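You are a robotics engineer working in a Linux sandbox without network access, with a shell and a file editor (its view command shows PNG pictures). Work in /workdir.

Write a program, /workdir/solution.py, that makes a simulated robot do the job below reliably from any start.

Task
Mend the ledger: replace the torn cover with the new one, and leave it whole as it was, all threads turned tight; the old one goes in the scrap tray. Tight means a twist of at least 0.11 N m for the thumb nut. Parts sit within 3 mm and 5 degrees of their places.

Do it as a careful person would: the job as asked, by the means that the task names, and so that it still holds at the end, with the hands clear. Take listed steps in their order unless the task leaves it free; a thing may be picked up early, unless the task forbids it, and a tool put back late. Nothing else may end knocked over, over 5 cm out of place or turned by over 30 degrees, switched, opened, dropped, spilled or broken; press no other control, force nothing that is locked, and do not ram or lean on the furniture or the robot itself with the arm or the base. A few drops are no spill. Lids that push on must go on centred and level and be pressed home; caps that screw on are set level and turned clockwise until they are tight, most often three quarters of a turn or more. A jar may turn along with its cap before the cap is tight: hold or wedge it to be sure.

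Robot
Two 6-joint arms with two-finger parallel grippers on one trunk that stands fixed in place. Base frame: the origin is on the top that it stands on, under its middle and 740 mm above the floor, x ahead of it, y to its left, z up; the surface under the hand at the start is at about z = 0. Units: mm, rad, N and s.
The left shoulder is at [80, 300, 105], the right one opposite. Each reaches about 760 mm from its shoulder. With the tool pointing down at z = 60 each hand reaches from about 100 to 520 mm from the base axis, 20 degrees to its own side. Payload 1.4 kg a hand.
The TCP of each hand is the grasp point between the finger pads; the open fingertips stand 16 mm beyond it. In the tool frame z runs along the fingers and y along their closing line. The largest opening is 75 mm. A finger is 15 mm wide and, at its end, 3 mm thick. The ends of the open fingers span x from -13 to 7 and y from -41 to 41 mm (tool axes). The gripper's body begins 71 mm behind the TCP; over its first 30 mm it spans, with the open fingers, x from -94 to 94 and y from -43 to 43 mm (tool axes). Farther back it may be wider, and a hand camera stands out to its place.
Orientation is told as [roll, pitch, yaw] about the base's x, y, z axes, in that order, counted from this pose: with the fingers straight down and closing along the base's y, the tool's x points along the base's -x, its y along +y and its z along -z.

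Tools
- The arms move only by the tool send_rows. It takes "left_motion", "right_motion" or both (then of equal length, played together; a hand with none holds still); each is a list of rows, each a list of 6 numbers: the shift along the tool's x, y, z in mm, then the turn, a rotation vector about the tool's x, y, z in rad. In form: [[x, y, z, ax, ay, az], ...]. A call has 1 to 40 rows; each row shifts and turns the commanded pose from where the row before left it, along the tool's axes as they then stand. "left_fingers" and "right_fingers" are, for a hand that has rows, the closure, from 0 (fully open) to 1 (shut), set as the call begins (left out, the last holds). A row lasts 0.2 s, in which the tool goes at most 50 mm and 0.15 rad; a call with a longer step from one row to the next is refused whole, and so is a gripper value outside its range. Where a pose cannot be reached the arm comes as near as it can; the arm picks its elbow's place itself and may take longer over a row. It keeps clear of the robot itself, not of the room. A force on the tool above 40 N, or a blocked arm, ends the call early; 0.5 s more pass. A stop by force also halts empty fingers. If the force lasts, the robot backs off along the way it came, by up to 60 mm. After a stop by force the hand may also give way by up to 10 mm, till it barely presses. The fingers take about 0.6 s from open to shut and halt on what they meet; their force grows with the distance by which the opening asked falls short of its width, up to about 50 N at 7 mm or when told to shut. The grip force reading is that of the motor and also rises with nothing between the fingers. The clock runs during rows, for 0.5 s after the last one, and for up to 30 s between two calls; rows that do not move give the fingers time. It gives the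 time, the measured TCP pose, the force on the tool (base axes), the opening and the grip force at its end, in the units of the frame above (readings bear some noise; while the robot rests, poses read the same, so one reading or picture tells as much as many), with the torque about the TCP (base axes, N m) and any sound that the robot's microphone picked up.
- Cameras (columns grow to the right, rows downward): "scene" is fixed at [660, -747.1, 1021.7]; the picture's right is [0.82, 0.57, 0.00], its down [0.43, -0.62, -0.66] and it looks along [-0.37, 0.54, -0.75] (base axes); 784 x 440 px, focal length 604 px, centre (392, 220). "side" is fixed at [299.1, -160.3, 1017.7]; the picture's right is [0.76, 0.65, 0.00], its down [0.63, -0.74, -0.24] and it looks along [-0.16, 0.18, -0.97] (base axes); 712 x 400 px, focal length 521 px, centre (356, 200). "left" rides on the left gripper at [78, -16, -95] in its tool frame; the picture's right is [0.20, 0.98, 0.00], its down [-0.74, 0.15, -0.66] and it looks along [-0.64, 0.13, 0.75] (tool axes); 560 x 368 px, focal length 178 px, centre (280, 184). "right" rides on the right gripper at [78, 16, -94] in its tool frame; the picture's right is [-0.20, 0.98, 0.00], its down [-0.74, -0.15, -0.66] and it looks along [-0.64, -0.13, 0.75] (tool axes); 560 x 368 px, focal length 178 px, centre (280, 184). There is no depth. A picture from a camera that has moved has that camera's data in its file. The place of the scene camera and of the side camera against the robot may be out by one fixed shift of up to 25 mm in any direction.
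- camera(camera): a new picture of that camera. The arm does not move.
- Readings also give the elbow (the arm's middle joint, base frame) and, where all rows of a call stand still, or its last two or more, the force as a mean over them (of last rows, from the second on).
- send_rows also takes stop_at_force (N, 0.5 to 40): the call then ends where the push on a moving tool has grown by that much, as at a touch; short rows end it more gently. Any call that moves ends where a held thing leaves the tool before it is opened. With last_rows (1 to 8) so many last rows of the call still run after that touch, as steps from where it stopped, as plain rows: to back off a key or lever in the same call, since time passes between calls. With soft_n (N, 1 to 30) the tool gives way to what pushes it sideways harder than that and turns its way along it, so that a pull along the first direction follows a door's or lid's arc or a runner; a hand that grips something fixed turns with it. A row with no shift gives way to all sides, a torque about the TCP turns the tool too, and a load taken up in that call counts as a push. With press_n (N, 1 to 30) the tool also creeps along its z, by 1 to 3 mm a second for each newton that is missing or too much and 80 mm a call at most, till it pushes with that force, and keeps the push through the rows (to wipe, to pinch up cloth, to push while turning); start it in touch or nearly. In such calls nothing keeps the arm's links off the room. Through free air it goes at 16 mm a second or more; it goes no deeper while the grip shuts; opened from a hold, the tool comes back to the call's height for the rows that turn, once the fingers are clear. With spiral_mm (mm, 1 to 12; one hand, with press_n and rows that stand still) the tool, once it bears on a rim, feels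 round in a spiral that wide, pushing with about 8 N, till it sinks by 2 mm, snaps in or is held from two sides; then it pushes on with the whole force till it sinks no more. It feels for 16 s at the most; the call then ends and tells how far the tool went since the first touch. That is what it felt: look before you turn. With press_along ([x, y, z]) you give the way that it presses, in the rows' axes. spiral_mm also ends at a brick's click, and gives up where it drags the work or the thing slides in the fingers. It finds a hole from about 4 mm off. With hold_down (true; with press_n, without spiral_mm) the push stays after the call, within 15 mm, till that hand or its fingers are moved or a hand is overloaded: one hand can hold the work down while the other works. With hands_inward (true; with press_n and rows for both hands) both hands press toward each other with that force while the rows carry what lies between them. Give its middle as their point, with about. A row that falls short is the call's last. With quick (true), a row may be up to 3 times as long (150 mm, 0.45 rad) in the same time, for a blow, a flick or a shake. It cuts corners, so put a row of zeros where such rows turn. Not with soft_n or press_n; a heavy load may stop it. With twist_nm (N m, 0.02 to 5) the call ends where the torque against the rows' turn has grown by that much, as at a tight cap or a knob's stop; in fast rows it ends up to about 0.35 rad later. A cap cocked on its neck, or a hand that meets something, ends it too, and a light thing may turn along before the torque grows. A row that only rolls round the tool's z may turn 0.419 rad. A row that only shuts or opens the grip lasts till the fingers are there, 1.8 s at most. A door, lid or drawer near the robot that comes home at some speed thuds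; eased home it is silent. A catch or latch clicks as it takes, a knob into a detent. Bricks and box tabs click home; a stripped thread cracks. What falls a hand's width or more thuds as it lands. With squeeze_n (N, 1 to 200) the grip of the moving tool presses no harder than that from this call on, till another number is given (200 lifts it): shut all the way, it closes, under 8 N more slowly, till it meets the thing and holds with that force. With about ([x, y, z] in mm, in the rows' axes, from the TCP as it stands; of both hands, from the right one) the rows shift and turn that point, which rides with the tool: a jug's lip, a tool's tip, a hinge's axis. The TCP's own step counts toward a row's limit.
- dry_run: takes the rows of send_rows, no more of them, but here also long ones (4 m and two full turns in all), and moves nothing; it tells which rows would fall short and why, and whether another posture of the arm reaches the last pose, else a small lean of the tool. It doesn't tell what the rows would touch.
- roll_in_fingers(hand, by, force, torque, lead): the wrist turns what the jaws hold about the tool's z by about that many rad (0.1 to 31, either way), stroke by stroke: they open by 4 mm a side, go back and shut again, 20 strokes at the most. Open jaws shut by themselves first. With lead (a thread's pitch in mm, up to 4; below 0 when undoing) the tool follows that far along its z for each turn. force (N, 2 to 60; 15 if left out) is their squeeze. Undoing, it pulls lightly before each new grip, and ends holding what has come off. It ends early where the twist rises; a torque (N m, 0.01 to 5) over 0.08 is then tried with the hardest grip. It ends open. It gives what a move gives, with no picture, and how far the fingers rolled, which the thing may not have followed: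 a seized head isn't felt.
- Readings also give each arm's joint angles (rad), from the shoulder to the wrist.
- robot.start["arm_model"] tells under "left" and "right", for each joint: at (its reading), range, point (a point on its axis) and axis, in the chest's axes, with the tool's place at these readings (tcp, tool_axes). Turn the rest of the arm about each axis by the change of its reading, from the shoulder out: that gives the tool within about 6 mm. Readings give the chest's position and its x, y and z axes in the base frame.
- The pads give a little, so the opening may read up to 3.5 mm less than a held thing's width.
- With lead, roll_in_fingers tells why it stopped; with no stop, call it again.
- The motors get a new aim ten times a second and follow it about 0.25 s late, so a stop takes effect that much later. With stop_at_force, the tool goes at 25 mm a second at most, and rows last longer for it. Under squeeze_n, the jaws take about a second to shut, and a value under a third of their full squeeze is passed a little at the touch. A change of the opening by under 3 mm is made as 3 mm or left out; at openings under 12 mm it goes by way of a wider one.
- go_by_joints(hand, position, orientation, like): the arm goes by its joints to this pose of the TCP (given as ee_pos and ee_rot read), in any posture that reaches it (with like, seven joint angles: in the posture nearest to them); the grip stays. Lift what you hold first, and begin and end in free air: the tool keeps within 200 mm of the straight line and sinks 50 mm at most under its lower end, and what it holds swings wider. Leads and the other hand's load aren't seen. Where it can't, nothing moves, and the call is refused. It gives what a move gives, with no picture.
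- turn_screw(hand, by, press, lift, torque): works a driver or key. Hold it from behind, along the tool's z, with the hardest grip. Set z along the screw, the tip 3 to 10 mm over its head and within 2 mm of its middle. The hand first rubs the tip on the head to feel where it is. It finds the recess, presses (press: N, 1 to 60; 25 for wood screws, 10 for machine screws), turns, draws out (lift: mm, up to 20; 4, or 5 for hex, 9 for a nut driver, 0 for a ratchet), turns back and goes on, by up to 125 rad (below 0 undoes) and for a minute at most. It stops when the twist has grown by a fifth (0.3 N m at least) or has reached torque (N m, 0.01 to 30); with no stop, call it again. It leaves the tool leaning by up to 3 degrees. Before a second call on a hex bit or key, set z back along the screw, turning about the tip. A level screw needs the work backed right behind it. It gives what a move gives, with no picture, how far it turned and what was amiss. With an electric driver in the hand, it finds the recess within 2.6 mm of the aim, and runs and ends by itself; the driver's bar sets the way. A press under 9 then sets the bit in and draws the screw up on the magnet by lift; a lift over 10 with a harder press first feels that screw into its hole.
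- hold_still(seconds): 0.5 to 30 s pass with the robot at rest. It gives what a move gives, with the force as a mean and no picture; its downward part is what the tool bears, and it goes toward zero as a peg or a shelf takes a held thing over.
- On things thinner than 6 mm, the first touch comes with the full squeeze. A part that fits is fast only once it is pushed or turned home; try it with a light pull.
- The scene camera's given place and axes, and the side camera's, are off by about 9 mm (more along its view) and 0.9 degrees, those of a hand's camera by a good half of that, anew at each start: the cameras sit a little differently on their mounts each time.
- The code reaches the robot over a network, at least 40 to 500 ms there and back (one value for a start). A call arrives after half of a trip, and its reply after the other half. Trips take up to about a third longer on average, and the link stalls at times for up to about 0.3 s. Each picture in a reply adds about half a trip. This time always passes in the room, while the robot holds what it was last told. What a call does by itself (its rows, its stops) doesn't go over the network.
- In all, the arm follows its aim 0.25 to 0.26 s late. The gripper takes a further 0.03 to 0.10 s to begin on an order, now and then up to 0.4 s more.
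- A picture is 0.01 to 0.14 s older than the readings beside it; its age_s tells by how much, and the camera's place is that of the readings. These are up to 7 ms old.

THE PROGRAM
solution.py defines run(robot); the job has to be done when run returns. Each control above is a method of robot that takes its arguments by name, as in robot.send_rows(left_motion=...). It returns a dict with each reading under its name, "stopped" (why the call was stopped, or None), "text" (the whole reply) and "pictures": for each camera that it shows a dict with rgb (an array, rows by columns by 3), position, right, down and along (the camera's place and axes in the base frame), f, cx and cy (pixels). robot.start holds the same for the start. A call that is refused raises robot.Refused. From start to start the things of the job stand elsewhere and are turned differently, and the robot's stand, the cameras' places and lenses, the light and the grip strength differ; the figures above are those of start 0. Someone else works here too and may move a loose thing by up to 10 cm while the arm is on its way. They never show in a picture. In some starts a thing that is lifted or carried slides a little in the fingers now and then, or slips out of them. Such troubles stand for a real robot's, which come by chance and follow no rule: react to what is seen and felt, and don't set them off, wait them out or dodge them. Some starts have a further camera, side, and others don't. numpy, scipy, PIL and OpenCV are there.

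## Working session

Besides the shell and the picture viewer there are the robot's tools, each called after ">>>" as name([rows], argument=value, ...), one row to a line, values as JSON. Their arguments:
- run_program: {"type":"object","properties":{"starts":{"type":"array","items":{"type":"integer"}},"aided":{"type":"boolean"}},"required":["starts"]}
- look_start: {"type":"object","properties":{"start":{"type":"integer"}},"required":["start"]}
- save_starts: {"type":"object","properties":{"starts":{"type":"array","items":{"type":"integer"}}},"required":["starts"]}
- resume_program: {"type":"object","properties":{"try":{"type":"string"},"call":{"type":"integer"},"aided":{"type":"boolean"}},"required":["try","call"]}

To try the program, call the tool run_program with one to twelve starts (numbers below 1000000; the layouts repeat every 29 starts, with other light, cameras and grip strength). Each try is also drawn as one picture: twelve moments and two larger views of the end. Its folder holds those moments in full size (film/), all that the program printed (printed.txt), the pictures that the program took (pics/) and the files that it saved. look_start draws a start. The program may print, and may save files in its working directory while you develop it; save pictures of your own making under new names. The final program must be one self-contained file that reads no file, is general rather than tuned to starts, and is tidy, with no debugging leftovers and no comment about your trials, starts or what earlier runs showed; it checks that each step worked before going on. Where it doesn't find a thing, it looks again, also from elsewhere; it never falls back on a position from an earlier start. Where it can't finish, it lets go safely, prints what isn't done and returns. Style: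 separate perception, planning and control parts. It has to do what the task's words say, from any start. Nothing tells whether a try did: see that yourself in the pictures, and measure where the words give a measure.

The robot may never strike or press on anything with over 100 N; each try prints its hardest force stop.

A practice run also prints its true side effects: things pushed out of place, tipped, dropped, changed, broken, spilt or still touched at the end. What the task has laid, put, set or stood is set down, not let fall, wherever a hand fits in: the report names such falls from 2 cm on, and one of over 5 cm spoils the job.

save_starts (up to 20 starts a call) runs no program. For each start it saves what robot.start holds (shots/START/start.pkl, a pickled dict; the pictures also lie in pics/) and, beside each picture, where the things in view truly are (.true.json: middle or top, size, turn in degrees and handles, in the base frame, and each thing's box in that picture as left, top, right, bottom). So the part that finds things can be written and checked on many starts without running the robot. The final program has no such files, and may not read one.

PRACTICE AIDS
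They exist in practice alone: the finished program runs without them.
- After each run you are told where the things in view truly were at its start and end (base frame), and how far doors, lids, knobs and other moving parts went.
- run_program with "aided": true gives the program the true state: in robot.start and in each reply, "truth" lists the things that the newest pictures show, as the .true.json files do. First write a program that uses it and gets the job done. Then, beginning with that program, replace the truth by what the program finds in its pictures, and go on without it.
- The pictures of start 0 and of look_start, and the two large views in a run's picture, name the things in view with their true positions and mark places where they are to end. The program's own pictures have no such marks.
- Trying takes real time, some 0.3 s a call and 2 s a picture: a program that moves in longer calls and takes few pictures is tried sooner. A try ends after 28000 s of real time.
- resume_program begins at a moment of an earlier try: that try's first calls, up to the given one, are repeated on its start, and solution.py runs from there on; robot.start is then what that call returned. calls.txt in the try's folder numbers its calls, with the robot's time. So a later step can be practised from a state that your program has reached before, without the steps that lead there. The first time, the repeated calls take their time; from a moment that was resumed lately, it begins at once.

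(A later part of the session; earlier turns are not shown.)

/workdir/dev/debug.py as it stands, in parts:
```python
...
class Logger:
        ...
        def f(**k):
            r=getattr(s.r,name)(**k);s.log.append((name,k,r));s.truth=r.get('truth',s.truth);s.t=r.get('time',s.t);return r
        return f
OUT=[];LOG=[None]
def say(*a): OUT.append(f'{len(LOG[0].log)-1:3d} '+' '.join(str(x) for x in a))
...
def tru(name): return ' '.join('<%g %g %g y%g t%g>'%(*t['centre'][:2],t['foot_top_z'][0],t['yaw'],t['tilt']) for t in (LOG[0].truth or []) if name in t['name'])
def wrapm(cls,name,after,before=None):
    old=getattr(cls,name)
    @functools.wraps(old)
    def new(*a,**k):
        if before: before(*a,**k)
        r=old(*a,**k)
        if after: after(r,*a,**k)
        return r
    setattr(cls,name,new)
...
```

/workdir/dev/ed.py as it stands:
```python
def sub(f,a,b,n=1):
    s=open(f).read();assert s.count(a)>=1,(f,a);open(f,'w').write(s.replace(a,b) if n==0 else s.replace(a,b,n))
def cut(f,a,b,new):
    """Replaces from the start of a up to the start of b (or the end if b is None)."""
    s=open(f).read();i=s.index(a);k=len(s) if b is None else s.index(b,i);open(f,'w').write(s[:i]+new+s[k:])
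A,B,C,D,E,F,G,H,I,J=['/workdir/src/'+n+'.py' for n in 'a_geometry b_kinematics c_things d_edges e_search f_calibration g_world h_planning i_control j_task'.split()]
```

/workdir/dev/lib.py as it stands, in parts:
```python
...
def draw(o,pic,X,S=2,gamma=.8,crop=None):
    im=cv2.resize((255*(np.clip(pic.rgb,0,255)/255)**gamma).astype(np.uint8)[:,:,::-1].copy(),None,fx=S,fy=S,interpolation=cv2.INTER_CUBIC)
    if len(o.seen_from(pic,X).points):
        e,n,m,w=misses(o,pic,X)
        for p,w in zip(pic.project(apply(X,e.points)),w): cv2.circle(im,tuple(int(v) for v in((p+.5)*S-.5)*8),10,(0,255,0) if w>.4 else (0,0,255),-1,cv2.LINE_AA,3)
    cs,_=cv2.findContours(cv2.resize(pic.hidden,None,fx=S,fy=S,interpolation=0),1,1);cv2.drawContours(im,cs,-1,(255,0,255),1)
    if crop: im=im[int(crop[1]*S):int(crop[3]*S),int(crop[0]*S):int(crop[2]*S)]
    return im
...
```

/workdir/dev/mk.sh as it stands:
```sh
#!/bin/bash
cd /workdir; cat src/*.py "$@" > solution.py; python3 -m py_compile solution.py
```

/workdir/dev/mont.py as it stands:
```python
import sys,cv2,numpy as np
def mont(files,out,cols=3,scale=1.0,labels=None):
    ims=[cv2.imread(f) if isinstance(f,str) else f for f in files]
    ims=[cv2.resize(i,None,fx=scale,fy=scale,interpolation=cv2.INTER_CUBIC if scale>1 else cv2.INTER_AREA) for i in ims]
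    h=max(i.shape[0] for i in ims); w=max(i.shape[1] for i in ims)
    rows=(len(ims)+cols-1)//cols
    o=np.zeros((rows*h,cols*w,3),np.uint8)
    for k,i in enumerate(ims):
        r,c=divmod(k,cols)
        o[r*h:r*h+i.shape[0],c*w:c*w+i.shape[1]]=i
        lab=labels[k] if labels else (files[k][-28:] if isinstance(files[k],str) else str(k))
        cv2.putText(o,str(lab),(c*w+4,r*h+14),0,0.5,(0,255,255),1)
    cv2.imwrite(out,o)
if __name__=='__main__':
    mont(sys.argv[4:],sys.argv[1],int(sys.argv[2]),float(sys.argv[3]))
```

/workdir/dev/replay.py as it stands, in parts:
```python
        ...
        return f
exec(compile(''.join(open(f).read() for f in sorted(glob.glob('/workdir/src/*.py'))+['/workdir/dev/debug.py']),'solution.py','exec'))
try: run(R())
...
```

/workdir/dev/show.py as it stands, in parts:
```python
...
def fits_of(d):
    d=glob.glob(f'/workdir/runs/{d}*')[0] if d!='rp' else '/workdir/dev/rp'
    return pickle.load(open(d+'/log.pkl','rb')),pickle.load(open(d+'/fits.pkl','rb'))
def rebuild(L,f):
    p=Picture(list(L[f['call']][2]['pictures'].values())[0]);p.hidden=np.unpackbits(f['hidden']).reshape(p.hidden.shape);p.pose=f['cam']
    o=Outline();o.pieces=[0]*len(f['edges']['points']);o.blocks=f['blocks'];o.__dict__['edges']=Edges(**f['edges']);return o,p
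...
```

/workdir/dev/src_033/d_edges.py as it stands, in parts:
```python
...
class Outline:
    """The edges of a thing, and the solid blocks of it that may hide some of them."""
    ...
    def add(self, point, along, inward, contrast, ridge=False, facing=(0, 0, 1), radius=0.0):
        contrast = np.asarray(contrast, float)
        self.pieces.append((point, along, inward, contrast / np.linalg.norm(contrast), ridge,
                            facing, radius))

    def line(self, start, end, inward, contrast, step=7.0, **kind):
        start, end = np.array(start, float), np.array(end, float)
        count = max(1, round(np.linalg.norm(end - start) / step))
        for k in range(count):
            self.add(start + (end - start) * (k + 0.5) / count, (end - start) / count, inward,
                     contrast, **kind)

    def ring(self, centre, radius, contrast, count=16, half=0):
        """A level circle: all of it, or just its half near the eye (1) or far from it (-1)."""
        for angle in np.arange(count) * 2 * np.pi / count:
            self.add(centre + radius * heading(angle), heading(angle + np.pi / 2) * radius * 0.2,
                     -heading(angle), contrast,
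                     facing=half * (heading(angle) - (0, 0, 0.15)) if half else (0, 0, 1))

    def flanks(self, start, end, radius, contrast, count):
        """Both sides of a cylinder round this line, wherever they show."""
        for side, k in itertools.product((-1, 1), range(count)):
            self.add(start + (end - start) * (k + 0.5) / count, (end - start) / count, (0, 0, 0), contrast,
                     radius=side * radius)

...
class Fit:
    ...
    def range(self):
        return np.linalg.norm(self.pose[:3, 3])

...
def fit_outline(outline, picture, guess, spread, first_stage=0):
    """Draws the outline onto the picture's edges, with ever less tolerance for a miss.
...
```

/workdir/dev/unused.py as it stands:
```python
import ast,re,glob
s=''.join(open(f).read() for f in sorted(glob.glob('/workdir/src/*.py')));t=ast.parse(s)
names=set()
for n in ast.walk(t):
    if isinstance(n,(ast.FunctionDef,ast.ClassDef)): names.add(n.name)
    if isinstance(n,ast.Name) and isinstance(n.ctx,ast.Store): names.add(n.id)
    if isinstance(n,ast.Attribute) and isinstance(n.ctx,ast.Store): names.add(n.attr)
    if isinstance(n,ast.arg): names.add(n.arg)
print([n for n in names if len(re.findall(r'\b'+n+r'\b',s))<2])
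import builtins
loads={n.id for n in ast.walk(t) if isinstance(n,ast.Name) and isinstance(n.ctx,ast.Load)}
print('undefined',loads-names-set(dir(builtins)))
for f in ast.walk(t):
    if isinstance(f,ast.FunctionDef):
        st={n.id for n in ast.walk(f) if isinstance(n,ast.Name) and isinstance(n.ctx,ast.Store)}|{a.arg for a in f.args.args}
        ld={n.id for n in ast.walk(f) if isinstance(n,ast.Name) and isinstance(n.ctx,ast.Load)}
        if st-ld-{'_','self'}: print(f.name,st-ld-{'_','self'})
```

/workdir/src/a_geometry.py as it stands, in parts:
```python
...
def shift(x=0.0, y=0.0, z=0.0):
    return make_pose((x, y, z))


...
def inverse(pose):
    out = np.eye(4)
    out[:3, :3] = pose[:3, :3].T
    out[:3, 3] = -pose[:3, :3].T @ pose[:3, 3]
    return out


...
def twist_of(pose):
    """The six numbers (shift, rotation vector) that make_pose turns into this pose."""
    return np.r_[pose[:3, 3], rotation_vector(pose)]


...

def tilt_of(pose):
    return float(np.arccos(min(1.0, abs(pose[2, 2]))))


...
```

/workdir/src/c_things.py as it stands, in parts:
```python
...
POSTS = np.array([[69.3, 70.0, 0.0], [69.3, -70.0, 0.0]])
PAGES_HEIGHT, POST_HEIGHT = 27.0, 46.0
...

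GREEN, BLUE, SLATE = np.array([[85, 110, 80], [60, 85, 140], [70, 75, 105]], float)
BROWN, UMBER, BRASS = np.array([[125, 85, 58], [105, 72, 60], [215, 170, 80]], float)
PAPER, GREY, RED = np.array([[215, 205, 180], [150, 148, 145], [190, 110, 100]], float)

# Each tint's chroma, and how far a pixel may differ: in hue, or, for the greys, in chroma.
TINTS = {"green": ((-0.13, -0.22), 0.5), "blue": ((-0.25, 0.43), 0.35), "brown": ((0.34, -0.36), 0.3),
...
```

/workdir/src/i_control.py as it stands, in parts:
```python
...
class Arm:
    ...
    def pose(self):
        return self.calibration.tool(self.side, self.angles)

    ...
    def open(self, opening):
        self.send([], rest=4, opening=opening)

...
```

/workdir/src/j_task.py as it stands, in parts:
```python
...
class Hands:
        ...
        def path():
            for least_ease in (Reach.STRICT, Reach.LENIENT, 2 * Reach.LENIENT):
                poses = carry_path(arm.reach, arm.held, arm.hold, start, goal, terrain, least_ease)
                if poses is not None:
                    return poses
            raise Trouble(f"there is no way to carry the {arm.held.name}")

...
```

```bash
cd /workdir; cat > /tmp/e3.py <<'E'
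import sys;sys.path.insert(0,'dev')
from ed import *
cut(A,'def tilt_of','def wrap','')
cut(C,'GREEN, BLUE, SLATE','# Each tint','''GREEN, BLUE, SLATE = np.array([[85, 110, 80], [60, 85, 140], [70, 75, 105]], float)
BROWN, UMBER = np.array([[125, 85, 58], [105, 72, 60]], float)
BRASS, PAPER = np.array([[215, 170, 80], [215, 205, 180]], float)

''')
sub('/workdir/dev/debug.py','OUT=[];LOG','def tilt_of(pose): return float(np.arccos(min(1.0,abs(pose[2,2]))))\nOUT=[];LOG')
open('/workdir/dev/lib.py','a').write('def tilt_of(pose): return float(np.arccos(min(1.0,abs(pose[2,2]))))\n')
E
python /tmp/e3.py; dev/mk.sh dev/debug.py; python dev/unused.py
```

```text
['__getitem__']
undefined {'Counter', 'np', 'ndimage', 'copy', 'dataclass', 'cached_property', 'trouble', 'itertools', 'cv2', 'refusal', 'Rotation'}
```

>>> run_program(starts=[40,41,42,43,44,45,46,47,48,49,50,51], aided=true)

```text
start 40: the program ran to its end; ended at 1090 s after 375 calls; force stops 0; side effects: none; picture: runs/036_start40/film.png
truly, at the start (base frame, mm): post-bound ledger middle [230.0, 51.0, 23.0], turned 112.0 degrees; new cover middle [279.0, -271.0, 6.0], turned 173.0 degrees; thumb nut middle [270.0, 141.0, 46.0], turned 112.0 degrees; thumb nut middle [140.0, 90.0, 46.0], turned 112.0 degrees; torn cover middle [230.0, 51.0, 33.0], turned 112.0 degrees; scrap top [305.0, 295.0, 4.0], turned 90.0 degrees; scrap tray middle [305.0, 295.0, 14.0], turned 90.0 degrees; pocket volume middle [305.0, -434.0, 62.0], turned 90.0 degrees; pocket volume middle [305.0, -488.0, 62.0], turned 90.0 degrees; sorting stand middle [305.0, -515.0, 19.0], turned 90.0 degrees; pocket volume middle [305.0, -542.0, 62.0], turned -90.0 degrees; pocket volume middle [305.0, -596.0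, 62.0], turned 90.0 degrees
truly, at the end (base frame, mm): post-bound ledger middle [230.0, 54.0, 23.0], turned 113.0 degrees; new cover middle [231.0, 54.0, 33.0], turned 113.0 degrees; thumb nut middle [267.0, 145.0, 46.0], turned -141.0 degrees; thumb nut middle [138.0, 91.0, 46.0], turned -124.0 degrees; torn cover middle [302.0, 290.0, 10.0], turned 90.0 degrees; scrap top [305.0, 295.0, 4.0], turned 90.0 degrees; pocket volume middle [305.0, -434.0, 62.0], turned 90.0 degrees; pocket volume middle [305.0, -488.0, 62.0], turned 90.0 degrees; scrap tray middle [305.0, 295.0, 14.0], turned 90.0 degrees; pocket volume middle [305.0, -542.0, 62.0], turned -90.0 degrees; sorting stand middle [305.0, -515.0, 19.0], turned 90.0 degrees; pocket volume middle [305.0, -596.0, 62.0], turned 90.0 degrees; teak book case middle [285.0, -760.0, 40.0], turned 90.0 degrees
The ledger is mended.
calls 376 sim 1090 real 1012 troubles 0

start 41: the program ran to its end; ended at 1086 s after 364 calls; force stops 0; side effects: none; picture: runs/036_start41/film.png
truly, at the start (base frame, mm): post-bound ledger middle [257.0, 14.0, 23.0], turned 56.0 degrees; new cover middle [282.0, -265.0, 6.0], turned 74.0 degrees; thumb nut middle [354.0, 32.0, 46.0], turned 56.0 degrees; thumb nut middle [238.0, 110.0, 46.0], turned 56.0 degrees; torn cover middle [257.0, 14.0, 33.0], turned 56.0 degrees; scrap top [305.0, 295.0, 4.0], turned 90.0 degrees; scrap tray middle [305.0, 295.0, 14.0], turned 90.0 degrees; pocket volume middle [305.0, -434.0, 62.0], turned 90.0 degrees; pocket volume middle [305.0, -488.0, 62.0], turned 90.0 degrees; sorting stand middle [305.0, -515.0, 19.0], turned 90.0 degrees; pocket volume middle [305.0, -542.0, 62.0], turned -90.0 degrees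; pocket volume middle [305.0, -596.0, 62.0], turned 90.0 degrees
truly, at the end (base frame, mm): post-bound ledger middle [253.0, 14.0, 23.0], turned 57.0 degrees; new cover middle [252.0, 14.0, 33.0], turned 57.0 degrees; thumb nut middle [349.0, 34.0, 46.0], turned 93.0 degrees; thumb nut middle [232.0, 110.0, 46.0], turned 174.0 degrees; torn cover middle [307.0, 292.0, 10.0], turned 90.0 degrees; scrap top [305.0, 295.0, 4.0], turned 90.0 degrees; pocket volume middle [305.0, -434.0, 62.0], turned 90.0 degrees; pocket volume middle [305.0, -488.0, 62.0], turned 90.0 degrees; scrap tray middle [305.0, 295.0, 14.0], turned 90.0 degrees; pocket volume middle [305.0, -542.0, 62.0], turned -90.0 degrees; sorting stand middle [305.0, -515.0, 19.0], turned 90.0 degrees; pocket volume middle [305.0, -596.0, 62.0], turned 90.0 degrees; teak book case middle [285.0, -760.0, 40.0], turned 90.0 degrees
The ledger is mended.
calls 365 sim 1086 real 970 troubles 0

start 42: the program ran to its end; ended at 998 s after 362 calls; force stops 0; side effects: none; picture: runs/036_start42/film.png
truly, at the start (base frame, mm): post-bound ledger middle [261.0, -31.0, 23.0], turned 79.0 degrees; new cover middle [270.0, -308.0, 6.0], turned 108.0 degrees; thumb nut middle [343.0, 24.0, 46.0], turned 79.0 degrees; thumb nut middle [206.0, 50.0, 46.0], turned 79.0 degrees; torn cover middle [261.0, -31.0, 33.0], turned 79.0 degrees; scrap top [255.0, 245.0, 4.0], turned 90.0 degrees; scrap tray middle [255.0, 245.0, 14.0], turned 90.0 degrees; pocket volume middle [255.0, -484.0, 62.0], turned 90.0 degrees; pocket volume middle [255.0, -538.0, 62.0], turned 90.0 degrees; sorting stand middle [255.0, -565.0, 19.0], turned 90.0 degrees; pocket volume middle [255.0, -592.0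, 62.0], turned -90.0 degrees; pocket volume middle [255.0, -646.0, 62.0], turned 90.0 degrees
truly, at the end (base frame, mm): post-bound ledger middle [258.0, -26.0, 23.0], turned 80.0 degrees; new cover middle [257.0, -27.0, 33.0], turned 80.0 degrees; thumb nut middle [339.0, 30.0, 46.0], turned -170.0 degrees; thumb nut middle [201.0, 54.0, 46.0], turned -164.0 degrees; torn cover middle [255.0, 242.0, 10.0], turned 90.0 degrees; scrap top [255.0, 245.0, 4.0], turned 90.0 degrees; pocket volume middle [255.0, -484.0, 62.0], turned 90.0 degrees; scrap tray middle [255.0, 245.0, 14.0], turned 90.0 degrees; pocket volume middle [255.0, -538.0, 62.0], turned 90.0 degrees; pocket volume middle [255.0, -592.0, 62.0], turned -90.0 degrees; sorting stand middle [255.0, -565.0, 19.0], turned 90.0 degrees; pocket volume middle [255.0, -646.0, 62.0], turned 90.0 degrees
the new cover is not where it was
The ledger is mended.
calls 363 sim 998 real 876 troubles 1

start 43: the program ran to its end; ended at 1187 s after 372 calls; force stops 0; side effects: none; picture: runs/036_start43/film.png
truly, at the start (base frame, mm): post-bound ledger middle [206.0, 76.0, 23.0], turned 89.0 degrees; new cover middle [328.0, -194.0, 6.0], turned 30.0 degrees; thumb nut middle [278.0, 144.0, 46.0], turned 89.0 degrees; thumb nut middle [138.0, 147.0, 46.0], turned 89.0 degrees; torn cover middle [206.0, 76.0, 33.0], turned 89.0 degrees; scrap top [305.0, 295.0, 4.0], turned 90.0 degrees; scrap tray middle [305.0, 295.0, 14.0], turned 90.0 degrees; pocket volume middle [305.0, -434.0, 62.0], turned 90.0 degrees; pocket volume middle [305.0, -488.0, 62.0], turned 90.0 degrees; sorting stand middle [305.0, -515.0, 19.0], turned 90.0 degrees; pocket volume middle [305.0, -542.0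, 62.0], turned -90.0 degrees; pocket volume middle [305.0, -596.0, 62.0], turned 90.0 degrees
truly, at the end (base frame, mm): post-bound ledger middle [205.0, 81.0, 23.0], turned 89.0 degrees; new cover middle [205.0, 81.0, 33.0], turned 89.0 degrees; thumb nut middle [276.0, 149.0, 46.0], turned 61.0 degrees; thumb nut middle [136.0, 151.0, 46.0], turned -158.0 degrees; torn cover middle [303.0, 291.0, 10.0], turned 90.0 degrees; scrap top [305.0, 295.0, 4.0], turned 90.0 degrees; pocket volume middle [305.0, -434.0, 62.0], turned 90.0 degrees; scrap tray middle [305.0, 295.0, 14.0], turned 90.0 degrees; pocket volume middle [305.0, -488.0, 62.0], turned 90.0 degrees; pocket volume middle [305.0, -542.0, 62.0], turned -90.0 degrees; sorting stand middle [305.0, -515.0, 19.0], turned 90.0 degrees; pocket volume middle [305.0, -596.0, 62.0], turned 90.0 degrees; teak book case middle [285.0, -760.0, 40.0], turned 90.0 degrees
The ledger is mended.
calls 373 sim 1187 real 1049 troubles 0

start 44: the program ran to its end; ended at 1120 s after 374 calls; force stops 0; side effects: none; picture: runs/036_start44/film.png
truly, at the start (base frame, mm): post-bound ledger middle [344.0, 53.0, 23.0], turned 105.0 degrees; new cover middle [274.0, -251.0, 6.0], turned 87.0 degrees; thumb nut middle [393.0, 138.0, 46.0], turned 105.0 degrees; thumb nut middle [258.0, 101.0, 46.0], turned 105.0 degrees; torn cover middle [344.0, 53.0, 33.0], turned 105.0 degrees; scrap top [305.0, 295.0, 4.0], turned 90.0 degrees; scrap tray middle [305.0, 295.0, 14.0], turned 90.0 degrees; pocket volume middle [305.0, -434.0, 62.0], turned 90.0 degrees; pocket volume middle [305.0, -488.0, 62.0], turned 90.0 degrees; sorting stand middle [305.0, -515.0, 19.0], turned 90.0 degrees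; pocket volume middle [305.0, -542.0, 62.0], turned -90.0 degrees; pocket volume middle [305.0, -596.0, 62.0], turned 90.0 degrees
truly, at the end (base frame, mm): post-bound ledger middle [344.0, 56.0, 23.0], turned 105.0 degrees; new cover middle [344.0, 55.0, 33.0], turned 106.0 degrees; thumb nut middle [393.0, 142.0, 46.0], turned 97.0 degrees; thumb nut middle [258.0, 104.0, 46.0], turned -155.0 degrees; torn cover middle [305.0, 292.0, 10.0], turned 90.0 degrees; scrap top [305.0, 295.0, 4.0], turned 90.0 degrees; pocket volume middle [305.0, -434.0, 62.0], turned 90.0 degrees; pocket volume middle [305.0, -488.0, 62.0], turned 90.0 degrees; scrap tray middle [305.0, 295.0, 14.0], turned 90.0 degrees; pocket volume middle [305.0, -542.0, 62.0], turned -90.0 degrees; sorting stand middle [305.0, -515.0, 19.0], turned 90.0 degrees; pocket volume middle [305.0, -596.0, 62.0], turned 90.0 degrees; teak book case middle [285.0, -760.0, 40.0], turned 90.0 degrees
The ledger is mended.
calls 375 sim 1120 real 1024 troubles 0

start 45: the program ran to its end; ended at 1044 s after 355 calls; force stops 0; side effects: none; picture: runs/036_start45/film.png
truly, at the start (base frame, mm): post-bound ledger middle [242.0, -7.0, 23.0], turned 114.0 degrees; new cover middle [302.0, -238.0, 6.0], turned 90.0 degrees; thumb nut middle [277.0, 85.0, 46.0], turned 114.0 degrees; thumb nut middle [150.0, 28.0, 46.0], turned 114.0 degrees; torn cover middle [242.0, -7.0, 33.0], turned 114.0 degrees; scrap top [305.0, 295.0, 4.0], turned 90.0 degrees; scrap tray middle [305.0, 295.0, 14.0], turned 90.0 degrees; pocket volume middle [305.0, -434.0, 62.0], turned 90.0 degrees; pocket volume middle [305.0, -488.0, 62.0], turned 90.0 degrees; sorting stand middle [305.0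, -515.0, 19.0], turned 90.0 degrees; pocket volume middle [305.0, -542.0, 62.0], turned -90.0 degrees; pocket volume middle [305.0, -596.0, 62.0], turned 90.0 degrees
truly, at the end (base frame, mm): post-bound ledger middle [237.0, -1.0, 23.0], turned 114.0 degrees; new cover middle [237.0, -1.0, 33.0], turned 114.0 degrees; thumb nut middle [273.0, 91.0, 46.0], turned -143.0 degrees; thumb nut middle [145.0, 34.0, 46.0], turned -138.0 degrees; torn cover middle [305.0, 289.0, 10.0], turned 90.0 degrees; scrap top [305.0, 295.0, 4.0], turned 90.0 degrees; pocket volume middle [305.0, -434.0, 62.0], turned 90.0 degrees; pocket volume middle [305.0, -488.0, 62.0], turned 90.0 degrees; scrap tray middle [305.0, 295.0, 14.0], turned 90.0 degrees; pocket volume middle [305.0, -542.0, 62.0], turned -90.0 degrees; sorting stand middle [305.0, -515.0, 19.0], turned 90.0 degrees; pocket volume middle [305.0, -596.0, 62.0], turned 90.0 degrees; teak book case middle [285.0, -760.0, 40.0], turned 90.0 degrees
The ledger is mended.
calls 356 sim 1044 real 924 troubles 0

start 46: the program ran to its end; ended at 1063 s after 340 calls; force stops 0; side effects: none; picture: runs/036_start46/film.png
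truly, at the start (base frame, mm): post-bound ledger middle [219.0, -31.0, 23.0], turned 100.0 degrees; new cover middle [312.0, -334.0, 6.0], turned 24.0 degrees; thumb nut middle [276.0, 50.0, 46.0], turned 100.0 degrees; thumb nut middle [138.0, 25.0, 46.0], turned 100.0 degrees; torn cover middle [219.0, -31.0, 33.0], turned 100.0 degrees; scrap top [305.0, 195.0, 4.0], turned 90.0 degrees; scrap tray middle [305.0, 195.0, 14.0], turned 90.0 degrees; pocket volume middle [305.0, -534.0, 62.0], turned 90.0 degrees; pocket volume middle [305.0, -588.0, 62.0], turned 90.0 degrees; sorting stand middle [305.0, -615.0, 19.0], turned 90.0 degrees; pocket volume middle [305.0, -642.0, 62.0], turned -90.0 degrees; pocket volume middle [305.0, -696.0, 62.0], turned 90.0 degrees
truly, at the end (base frame, mm): post-bound ledger middle [219.0, -30.0, 23.0], turned 101.0 degrees; new cover middle [219.0, -30.0, 33.0], turned 101.0 degrees; thumb nut middle [274.0, 52.0, 46.0], turned -127.0 degrees; thumb nut middle [137.0, 25.0, 46.0], turned -147.0 degrees; torn cover middle [304.0, 190.0, 10.0], turned 90.0 degrees; scrap top [305.0, 195.0, 4.0], turned 90.0 degrees; pocket volume middle [305.0, -534.0, 62.0], turned 90.0 degrees; scrap tray middle [305.0, 195.0, 14.0], turned 90.0 degrees; pocket volume middle [305.0, -588.0, 62.0], turned 90.0 degrees; sorting stand middle [305.0, -615.0, 19.0], turned 90.0 degrees; pocket volume middle [305.0, -642.0, 62.0], turned -90.0 degrees; pocket volume middle [305.0, -696.0, 62.0], turned 90.0 degrees
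The ledger is mended.
calls 341 sim 1063 real 979 troubles 0

start 47: the program ran to its end; ended at 1378 s after 467 calls; force stops 0; side effects: none; picture: runs/036_start47/film.png
truly, at the start (base frame, mm): post-bound ledger middle [223.0, 96.0, 23.0], turned 71.0 degrees; new cover middle [224.0, -163.0, 6.0], turned 86.0 degrees; thumb nut middle [312.0, 139.0, 46.0], turned 71.0 degrees; thumb nut middle [179.0, 184.0, 46.0], turned 71.0 degrees; torn cover middle [223.0, 96.0, 33.0], turned 71.0 degrees; scrap top [255.0, 345.0, 4.0], turned 90.0 degrees; pocket volume middle [255.0, -384.0, 62.0], turned 90.0 degrees; scrap tray middle [255.0, 345.0, 14.0], turned 90.0 degrees; pocket volume middle [255.0, -438.0, 62.0], turned 90.0 degrees; sorting stand middle [255.0, -465.0, 19.0], turned 90.0 degrees; pocket volume middle [255.0, -492.0, 62.0], turned -90.0 degrees; pocket volume middle [255.0, -546.0, 62.0], turned 90.0 degrees
truly, at the end (base frame, mm): post-bound ledger middle [226.0, 97.0, 23.0], turned 70.0 degrees; new cover middle [226.0, 97.0, 33.0], turned 70.0 degrees; thumb nut middle [316.0, 138.0, 46.0], turned -172.0 degrees; thumb nut middle [185.0, 186.0, 46.0], turned -165.0 degrees; torn cover middle [258.0, 343.0, 10.0], turned 90.0 degrees; scrap top [254.0, 346.0, 4.0], turned 90.0 degrees; pocket volume middle [255.0, -384.0, 62.0], turned 90.0 degrees; pocket volume middle [255.0, -438.0, 62.0], turned 90.0 degrees; scrap tray middle [254.0, 346.0, 14.0], turned 90.0 degrees; pocket volume middle [255.0, -492.0, 62.0], turned -90.0 degrees; sorting stand middle [255.0, -465.0, 19.0], turned 90.0 degrees; pocket volume middle [255.0, -546.0, 62.0], turned 90.0 degrees; teak book case middle [235.0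, -710.0, 40.0], turned 90.0 degrees
the new cover is not where it was
The ledger is mended.
calls 468 sim 1378 real 1198 troubles 1

start 48: the program ran to its end; ended at 1222 s after 381 calls; force stops 0; side effects: none; picture: runs/036_start48/film.png
truly, at the start (base frame, mm): post-bound ledger middle [357.0, 42.0, 23.0], turned 95.0 degrees; new cover middle [283.0, -216.0, 6.0], turned 42.0 degrees; thumb nut middle [421.0, 117.0, 46.0], turned 95.0 degrees; thumb nut middle [282.0, 106.0, 46.0], turned 95.0 degrees; torn cover middle [357.0, 42.0, 33.0], turned 95.0 degrees; scrap top [305.0, 295.0, 4.0], turned 90.0 degrees; scrap tray middle [305.0, 295.0, 14.0], turned 90.0 degrees; pocket volume middle [305.0, -434.0, 62.0], turned 90.0 degrees; pocket volume middle [305.0, -488.0, 62.0], turned 90.0 degrees; sorting stand middle [305.0, -515.0, 19.0], turned 90.0 degrees; pocket volume middle [305.0, -542.0, 62.0], turned -90.0 degrees; pocket volume middle [305.0, -596.0, 62.0], turned 90.0 degrees
truly, at the end (base frame, mm): post-bound ledger middle [347.0, 49.0, 23.0], turned 97.0 degrees; new cover middle [347.0, 49.0, 33.0], turned 96.0 degrees; thumb nut middle [408.0, 126.0, 46.0], turned -163.0 degrees; thumb nut middle [269.0, 110.0, 46.0], turned -151.0 degrees; torn cover middle [302.0, 291.0, 10.0], turned 90.0 degrees; scrap top [305.0, 295.0, 4.0], turned 90.0 degrees; pocket volume middle [305.0, -434.0, 62.0], turned 90.0 degrees; pocket volume middle [305.0, -488.0, 62.0], turned 90.0 degrees; scrap tray middle [305.0, 295.0, 14.0], turned 90.0 degrees; pocket volume middle [305.0, -542.0, 62.0], turned -90.0 degrees; sorting stand middle [305.0, -515.0, 19.0], turned 90.0 degrees; pocket volume middle [305.0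, -596.0, 62.0], turned 90.0 degrees; teak book case middle [285.0, -760.0, 40.0], turned 90.0 degrees
The ledger is mended.
calls 382 sim 1221 real 1072 troubles 0

start 49: the program ran to its end; ended at 1122 s after 346 calls; force stops 0; side effects: none; picture: runs/036_start49/film.png
truly, at the start (base frame, mm): post-bound ledger middle [279.0, 6.0, 23.0], turned 91.0 degrees; new cover middle [280.0, -255.0, 6.0], turned 116.0 degrees; thumb nut middle [349.0, 76.0, 46.0], turned 91.0 degrees; thumb nut middle [209.0, 75.0, 46.0], turned 91.0 degrees; torn cover middle [279.0, 6.0, 33.0], turned 91.0 degrees; scrap top [305.0, 295.0, 4.0], turned 90.0 degrees; scrap tray middle [305.0, 295.0, 14.0], turned 90.0 degrees; pocket volume middle [305.0, -434.0, 62.0], turned 90.0 degrees; pocket volume middle [305.0, -488.0, 62.0], turned 90.0 degrees; sorting stand middle [305.0, -515.0, 19.0], turned 90.0 degrees; pocket volume middle [305.0, -542.0, 62.0], turned -90.0 degrees; pocket volume middle [305.0, -596.0, 62.0], turned 90.0 degrees
truly, at the end (base frame, mm): post-bound ledger middle [279.0, 8.0, 23.0], turned 90.0 degrees; new cover middle [280.0, 7.0, 33.0], turned 90.0 degrees; thumb nut middle [349.0, 77.0, 46.0], turned -152.0 degrees; thumb nut middle [209.0, 77.0, 46.0], turned -158.0 degrees; torn cover middle [304.0, 290.0, 10.0], turned 90.0 degrees; scrap top [305.0, 295.0, 4.0], turned 90.0 degrees; pocket volume middle [305.0, -434.0, 62.0], turned 90.0 degrees; pocket volume middle [305.0, -488.0, 62.0], turned 90.0 degrees; scrap tray middle [305.0, 295.0, 14.0], turned 90.0 degrees; pocket volume middle [305.0, -542.0, 62.0], turned -90.0 degrees; sorting stand middle [305.0, -515.0, 19.0], turned 90.0 degrees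; pocket volume middle [305.0, -596.0, 62.0], turned 90.0 degrees; teak book case middle [285.0, -760.0, 40.0], turned 90.0 degrees
The ledger is mended.
calls 347 sim 1122 real 965 troubles 0

start 50: the program ran to its end; ended at 1160 s after 431 calls; force stops 0; side effects: none; picture: runs/036_start50/film.png
truly, at the start (base frame, mm): post-bound ledger middle [313.0, 140.0, 23.0], turned 96.0 degrees; new cover middle [228.0, -138.0, 6.0], turned -17.0 degrees; thumb nut middle [375.0, 217.0, 46.0], turned 96.0 degrees; thumb nut middle [236.0, 202.0, 46.0], turned 96.0 degrees; torn cover middle [313.0, 140.0, 33.0], turned 96.0 degrees; scrap top [305.0, 395.0, 4.0], turned 90.0 degrees; pocket volume middle [305.0, -334.0, 62.0], turned 90.0 degrees; pocket volume middle [305.0, -388.0, 62.0], turned 90.0 degrees; scrap tray middle [305.0, 395.0, 14.0], turned 90.0 degrees; pocket volume middle [305.0, -442.0, 62.0], turned -90.0 degrees; sorting stand middle [305.0, -415.0, 19.0], turned 90.0 degrees; pocket volume middle [305.0, -496.0, 62.0], turned 90.0 degrees; teak book case middle [285.0, -660.0, 40.0], turned 90.0 degrees
truly, at the end (base frame, mm): post-bound ledger middle [313.0, 142.0, 23.0], turned 97.0 degrees; new cover middle [313.0, 142.0, 33.0], turned 97.0 degrees; thumb nut middle [374.0, 219.0, 46.0], turned -152.0 degrees; thumb nut middle [235.0, 203.0, 46.0], turned -149.0 degrees; torn cover middle [305.0, 393.0, 10.0], turned 90.0 degrees; scrap top [305.0, 395.0, 4.0], turned 90.0 degrees; pocket volume middle [305.0, -334.0, 62.0], turned 90.0 degrees; pocket volume middle [305.0, -388.0, 62.0], turned 90.0 degrees; pocket volume middle [305.0, -442.0, 62.0], turned -90.0 degrees; scrap tray middle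 [305.0, 395.0, 14.0], turned 90.0 degrees; sorting stand middle [305.0, -415.0, 19.0], turned 90.0 degrees; pocket volume middle [305.0, -496.0, 62.0], turned 90.0 degrees; teak book case middle [285.0, -660.0, 40.0], turned 90.0 degrees; picture card middle [-4.0, -660.0, 133.0], turned 90.0 degrees
the ledger is not where it was
The ledger is mended.
calls 432 sim 1160 real 1047 troubles 1

start 51: the program ran to its end; ended at 1032 s after 365 calls; force stops 0; side effects: none; picture: runs/036_start51/film.png
truly, at the start (base frame, mm): post-bound ledger middle [259.0, 0.0, 23.0], turned 106.0 degrees; new cover middle [281.0, -277.0, 6.0], turned 174.0 degrees; thumb nut middle [308.0, 86.0, 46.0], turned 106.0 degrees; thumb nut middle [173.0, 48.0, 46.0], turned 106.0 degrees; torn cover middle [259.0, 0.0, 33.0], turned 106.0 degrees; scrap top [255.0, 245.0, 4.0], turned 90.0 degrees; scrap tray middle [255.0, 245.0, 14.0], turned 90.0 degrees; pocket volume middle [255.0, -484.0, 62.0], turned 90.0 degrees; pocket volume middle [255.0, -538.0, 62.0], turned 90.0 degrees; sorting stand middle [255.0, -565.0, 19.0], turned 90.0 degrees; pocket volume middle [255.0, -592.0, 62.0], turned -90.0 degrees; pocket volume middle [255.0, -646.0, 62.0], turned 90.0 degrees
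truly, at the end (base frame, mm): post-bound ledger middle [252.0, 9.0, 23.0], turned 106.0 degrees; new cover middle [252.0, 10.0, 33.0], turned 106.0 degrees; thumb nut middle [301.0, 95.0, 46.0], turned -153.0 degrees; thumb nut middle [166.0, 57.0, 46.0], turned -127.0 degrees; torn cover middle [253.0, 250.0, 10.0], turned -90.0 degrees; scrap top [255.0, 245.0, 4.0], turned 90.0 degrees; pocket volume middle [255.0, -484.0, 62.0], turned 90.0 degrees; scrap tray middle [255.0, 245.0, 14.0], turned 90.0 degrees; pocket volume middle [255.0, -538.0, 62.0], turned 90.0 degrees; pocket volume middle [255.0, -592.0, 62.0], turned -90.0 degrees; sorting stand middle [255.0, -565.0, 19.0], turned 90.0 degrees; pocket volume middle [255.0, -646.0, 62.0], turned 90.0 degrees
the thumb nut is not where it was
The ledger is mended.
calls 366 sim 1032 real 938 troubles 1
```

```bash
cd /workdir/runs; for s in 42 47 50 51; do echo "--- $s"; grep -E "STEP|!!" 036_start$s/trace.txt | awk '{printf "%s:%s ", $1, ($2=="!!"?"!!":$3)}'; echo; grep -B6 -A8 "!!" 036_start$s/trace.txt | cut -c1-200; done; grep -h "^ *[0-9]* twist" 036_start*/trace.txt | awk '{printf "%.2f ", $3}'
```

```text
--- 42
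0:survey 22:take_nut_off 82:take_nut_off 135:scrap_torn_cover 161:fit_new_cover 178:!! 180:fit_new_cover 215:put_nut_on 286:put_nut_on 352:check_work 360:None 
173 sight r new cover True  (273.7 -304.8 0.0 y108.9 t0.0) 187/0.99 <270 -308 0 y108 t0>
175 sight r new cover True  (273.5 -304.6 0.0 y109.0 t0.0) 218/1.00 <270 -308 0 y108 t0>
175 plan ('right', '-90', '(260.0 -25.6 27.0 y79.8 t0.0)', True) 0.1s
175 == close_in t=487 right new cover 46
176   send r {'opening': 46} (251.9 -238.7 80.9 y18.2 t0.2) lag [-0.9 0.4 1.0 | 0.1 -0.1 0.7] F [0.4 0.  0.1] M [ 0.04  0.01 -0.02] w 45.9 
178 sight r new cover True  (351.3 -330.3 0.0 y109.8 t0.0) 36/0.26 110/1.00 70/0.57 <348 -334 0 y109 t0>
178 !! trouble the new cover is not where it was
178 == clear_hands t=492
179   send r {'opening': 45.9} (250.6 -238.6 46.8 y18.4 t0.5) lag [0.2 1.1 -1.2 | 0.1 -0.5 0.5] F [ 0.07 -0.23  0.61] M [ 0.01  0.   -0.04] w 45.9 
180 STEP fit_new_cover at call 180
180 == find t=495 new cover
182 sight r new cover True  (351.7 -329.6 0.0 y109.9 t0.0) 198/0.94 <348 -334 0 y109 t0>
182 == fit_new_cover t=499
182 == find t=499 ledger
184 sight r ledger True  (261.3 -25.0 0.0 y80.0 t0.0) 100/0.84 100/0.84 83/0.73 46/0.67 66/0.63 <261 -27 0 y79 t0>
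--- 47
0:survey 22:take_nut_off 118:take_nut_off 172:scrap_torn_cover 196:fit_new_cover 202:!! 204:fit_new_cover 292:put_nut_on 391:put_nut_on 458:check_work 465:None 
199 sight l ledger True  (217.6 104.4 0.0 y72.1 t0.0) 79/0.94 <223 97 0 y71 t0>
199 == bring_cover t=596 new cover
199 plan ('left', '-90', '(217.6 104.4 27.0 y72.1 t0.0)', True) 0.3s
199 == close_in t=596 left new cover 46
200   send l {'opening': 46} (230.2 -86.6 85.0 y-4.0 t0.3) lag [-2.4 -0.1 -3.1 | 0.5 -0.3 0.4] F [-2.14  3.92 -1.18] M [-0.01 -0.04  0.01] w 46.5 
202 sight l new cover True  (270.3 -217.4 0.0 y85.4 t0.0) 24/0.14 137/1.00 79/0.49 57/0.56 33/0.31 <272 -224 0 y85 t0>
202 !! trouble the new cover is not where it was
202 == clear_hands t=603
203   send l {'opening': 46.5} (228.3 -86.5 47.3 y-4.0 t0.2) lag [-0.2 1.1 -1.6 | -0.2 -0.0 0.4] F [ 0.45 -0.51  0.43] M [-0.01 -0.04 -0.02] w 46.5 
204 STEP fit_new_cover at call 204
204 == find t=607 new cover
207 sight r new cover True  (272.3 -216.6 0.0 y85.4 t0.0) 224/1.00 <272 -224 0 y85 t0>
207 == fit_new_cover t=615
207 == find t=615 ledger
210 sight l ledger True  (218.2 104.2 0.0 y72.0 t0.0) 83/0.97 <223 97 0 y71 t0>
--- 50
0:survey 22:take_nut_off 88:take_nut_off 145:scrap_torn_cover 169:fit_new_cover 222:!! 232:fit_new_cover 281:put_nut_on 353:put_nut_on 422:check_work 429:None 
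217   send l {'opening': 0} (247.9 -57.4 18.9 y-29.6 t0.0) lag [0.5 -0.8 1.9 | 0.2 0.5 0.4] F [ 0.4  -0.36  0.13] M [ 0.01 -0.05  0.01] w 25.4 
217 == carry t=574 left
219 held new cover [0.3 -0.0 -0.5 | 0.1 0.1 0.1] <225 -121 8 y60 t1>
220   settled [0.8 0.7 0.7 | -0.1 0.6 0.1]
222 held new cover [-0.1 -0.1 0.0 | -0.1 -0.1 0.0] <303 98 37 y96 t1>
222 sight l ledger False   28/0.72 50/0.57 38/0.46 
222 !! trouble the ledger is not where it was
222 == clear_hands t=582
222 == put_aside t=582 left
222 == carry t=582 left
224 held new cover [0.0 -0.0 0.0 | 0.0 -0.0 -0.0] <303 98 37 y96 t1>
224   settled [0.3 0.2 -1.3 | -0.7 0.4 0.2]
226 held new cover [0.1 0.1 -0.0 | 0.1 0.0 0.0] <228 -120 6 y60 t1>
226 == set_down t=590 left 42
227   settled [-0.7 0.9 -1.0 | -0.2 0.1 -0.1]
--- 51
0:survey 22:take_nut_off 85:take_nut_off 141:scrap_torn_cover 168:fit_new_cover 212:put_nut_on 279:put_nut_on 283:!! 285:put_nut_on 356:check_work 363:None 
279 == put_nut_on t=795 1
279 == pick_nut t=795 thumb nut
279 == close_in t=795 left thumb nut
279   reset [-0.2 -0.6 2.6 | 0.4 -0.0 -0.7]
281   send l {'opening': 40.0} (407.4 89.7 85.3 y-31.6 t0.2) lag [-0.4 -1.3 -3.1 | 0.1 -0.4 0.6] F [-3.54  2.34 -1.42] M [-0.02 -0.03  0.01] w 39.7 
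283 sight l thumb nut True  (417.8 26.9 0.0 y-0.0 t0.0) 7/0.29 12/1.00 <417 21 0 y132 t0> <170 57 39 y-128 t0>
283 !! trouble the thumb nut is not where it was
283 == clear_hands t=804
284   send l {'opening': 42} (407.9 89.5 45.1 y-31.1 t0.1) lag [-0.2 -1.4 -1.6 | 0.1 0.0 0.2] F [ 0.17 -0.06  0.45] M [0.   0.   0.02] w 42.6 
285 STEP put_nut_on at call 285
285 == find t=808 new cover
287 sight l new cover True  (255.7 11.1 27.0 y105.2 t0.0) 185/0.97 <254 8 27 y104 t0>
287 == find t=810 thumb nut
289 sight l thumb nut True  (417.1 27.1 0.0 y-0.0 t0.0) 23/1.00 <417 21 0 y132 t0> <170 57 39 y-128 t0>
289 == put_nut_on t=813 1
0.23 0.21 0.20 0.21 0.20 0.21 0.22 0.20 0.20 0.22 0.21 0.20 0.20 0.20 0.22 0.24 0.22 0.25 0.22 0.20 0.21 0.22 0.21 0.21 
```

```bash
cd /workdir/dev; grep -h "sight . ledger" ../runs/036_start*/trace.txt | awk '{printf "%s ", $10} END{print ""}'; grep -H "sight . ledger" ../runs/036_start{50,42}/trace.txt | cut -c1-160; Z=1.0 python show.py 036_start50 222:1 && cp ../view/m.png ../view/m1.png; python - <<'E'
from show import *
ims=[];lab=[]
for run,c,k in(('036_start50',222,1),('036_start42',184,0)):
    L,F=fits_of(run);f=[f for f in F if f['call']==c][k];o,p=rebuild(L,f)
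    ims.append(draw(o,p,f['pose'],3,.9,(200,0,480,220)));lab.append(f"{c} {f['matched']}/{f['share']:.2f}")
mont(ims,'/workdir/view/m.png',2,1,lab)
E
```

```text
t0.0) t0.0) t0.0) t0.0) t0.0) t0.0) t0.0) t0.0) t0.0) t0.0) t0.0) t0.0) t0.0) t0.0) t0.0) t0.0) t0.0) t0.0) t0.0) t0.0) t0.0) t0.0) t0.0)  t0.0) t0.0) t0.0) t0.0) 
../runs/036_start50/trace.txt:172 sight l ledger True  (297.7 144.3 0.0 y97.1 t0.0) 81/0.94 <311 142 0 y97 t0>
../runs/036_start50/trace.txt:222 sight l ledger False   28/0.72 50/0.57 38/0.46 
../runs/036_start50/trace.txt:239 sight l ledger True  (298.2 146.2 0.0 y97.3 t0.0) 79/0.93 <311 142 0 y97 t0>
../runs/036_start50/trace.txt:256 sight l ledger True  (296.5 146.2 0.0 y97.4 t0.0) 29/0.72 42/0.79 48/0.67 <311 142 0 y97 t0>
../runs/036_start42/trace.txt:165 sight r ledger True  (260.0 -25.6 0.0 y79.8 t0.0) 103/0.84 103/0.84 86/0.75 14/0.23 35/0.34 <261 -27 0 y79 t0>
../runs/036_start42/trace.txt:184 sight r ledger True  (261.3 -25.0 0.0 y80.0 t0.0) 100/0.84 100/0.84 83/0.73 46/0.67 66/0.63 <261 -27 0 y79 t0>
../runs/036_start42/trace.txt:196 sight r ledger True  (261.0 -24.9 0.0 y80.1 t0.0) 39/0.95 <261 -27 0 y79 t0>
```

View /workdir/view/m.png

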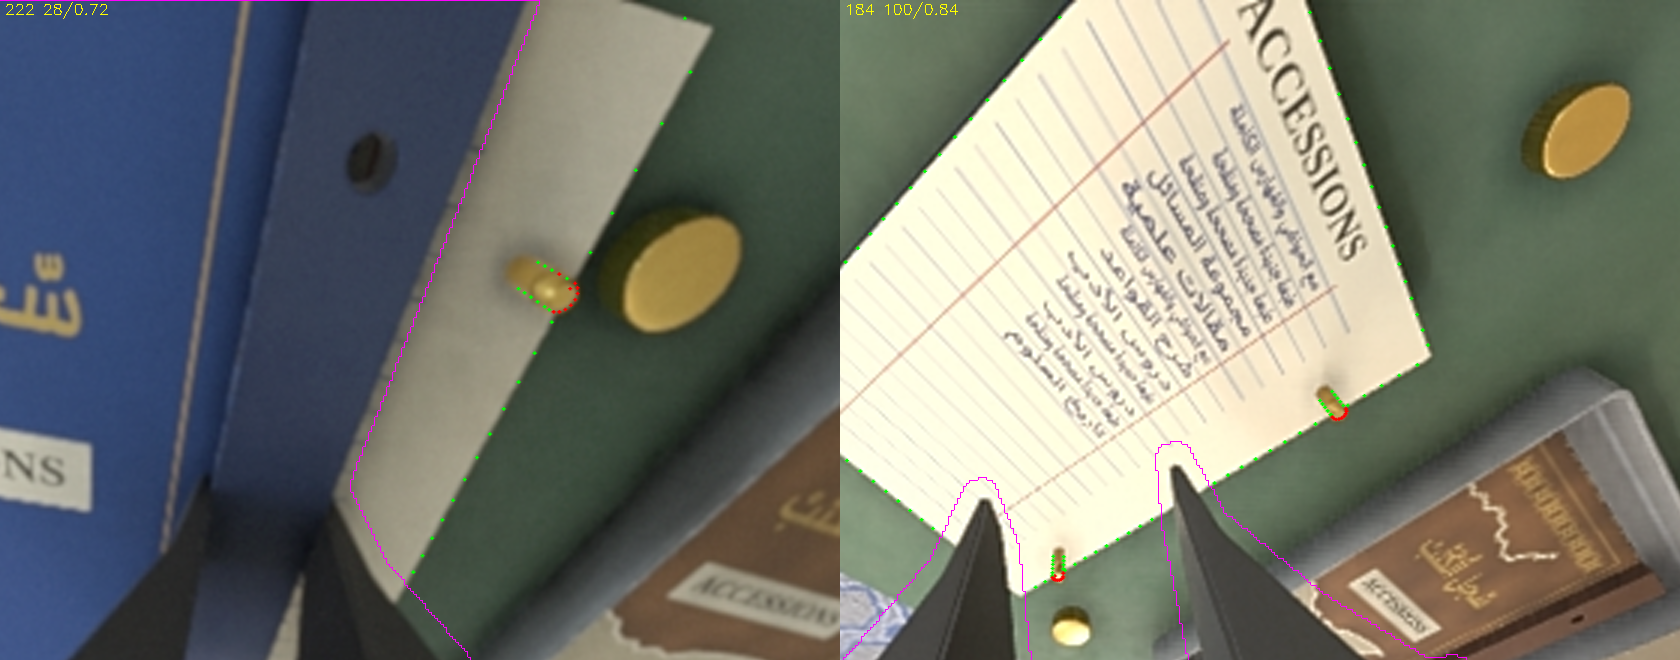

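```bash
cd /workdir/dev; cat > q31.py <<'E'
from show import *
import os
def variant(cf,cr,count=16):
    fore, back, side, z = -79.9, 81.3, 108.8, PAGES_HEIGHT
    outline = Outline()
    for way, x in ((1, fore), (-1, back)):
        outline.line((x, 2 - side, z), (x, side - 2, z), (way, 0, 0), PAPER - GREEN)
        outline.line((fore + 2, side * way, z), (back - 2, side * way, z), (0, -way, 0), PAPER - GREEN)
    for post in POSTS:
        outline.flanks(post + (0, 0, z + 2), post + (0, 0, z + 17), 2.65, cf, count=5)
        outline.ring(post + (0, 0, POST_HEIGHT - 1), 2.65, cr, count, half=-1)
    return outline
old=BRASS*.8-PAPER;g=(1,.1,-1);g2=(1,-.2,-1)
V=[variant(old,old),variant(old,g),variant(g,g),variant(g2,g2),variant(old,g,10)]
rows=[]
for d in sorted(glob.glob('/workdir/runs/03[36]_start*'))+sorted(glob.glob('/workdir/runs/027_start*')):
    L,F=fits_of(os.path.basename(d));seen=set()
    for f in F:
        if len(f['edges']['points'])!=158 or f['call'] in seen or f['call']<0: continue
        seen.add(f['call']);o,p=rebuild(L,f)
        fs=[fit_outline(v,p,f['guess'],f['spread'],f['stage']) for v in V]
        if fs[0].matched<20: continue
        rows.append([[x.matched,x.share,*twist_of(inverse(fs[0].pose@shift(69,0,27))@x.pose@shift(69,0,27))[[0,1,5]]*(1,1,57.3)] for x in fs])
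R=np.array(rows)
for name,S in(('under',R[R[:,0,0]<55]),('open',R[R[:,0,0]>=55])):
    print(name,len(S))
    for k in range(len(V)): print(k,'share',np.sort(S[:,k,1])[:8],'mean %.2f'%S[:,k,1].mean(),'least',S[:,k,0].min(),'d',S[:,k,2:].mean(0),S[:,k,2:].std(0),np.abs(S[:,k,2:]).max(0))
E
python q31.py
```

```text
under 37
0 share [0.37 0.72 0.72 0.8  0.84 0.85 0.85 0.86] mean 0.88 least 28.0 d [-0. -0.  0.] [0. 0. 0.] [0. 0. 0.]
1 share [0.26 0.84 0.86 0.88 0.88 0.9  0.9  0.91] mean 0.93 least 30.0 d [-0.02  0.06  0.05] [0.32 0.21 0.09] [1.01 0.7  0.2 ]
2 share [0.23 0.93 0.93 0.97 0.97 0.97 0.97 0.98] mean 0.97 least 23.0 d [-0.2  -0.5  -0.09] [1.65 3.62 1.  ] [ 9.35 22.1   6.04]
3 share [0.21 0.93 0.97 0.97 0.97 0.97 0.98 0.98] mean 0.97 least 23.0 d [-0.15 -0.34 -0.03] [0.46 2.74 0.37] [ 1.58 16.7   2.25]
4 share [0.27 0.82 0.86 0.87 0.87 0.89 0.89 0.89] mean 0.93 least 29.0 d [0.18 0.2  0.14] [0.9  1.01 0.55] [5.31 6.17 3.38]
open 48
0 share [0.83 0.84 0.84 0.84 0.85 0.85 0.85 0.85] mean 0.92 least 79.0 d [-0.  0.  0.] [0. 0. 0.] [0. 0. 0.]
1 share [0.9  0.91 0.92 0.93 0.94 0.94 0.94 0.95] mean 0.97 least 76.0 d [-0.    0.01  0.01] [0.04 0.11 0.02] [0.11 0.31 0.08]
2 share [0.9  0.91 0.92 0.92 0.93 0.93 0.94 0.94] mean 0.98 least 76.0 d [-0.02 -0.1  -0.03] [0.07 0.13 0.04] [0.21 0.31 0.12]
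3 share [0.92 0.92 0.93 0.93 0.94 0.94 0.94 0.94] mean 0.97 least 78.0 d [-0.01 -0.03 -0.01] [0.05 0.07 0.02] [0.14 0.16 0.06]
4 share [0.93 0.93 0.95 0.95 0.95 0.96 0.96 0.96] mean 0.98 least 75.0 d [0.   0.01 0.  ] [0.03 0.09 0.02] [0.1  0.24 0.06]
```

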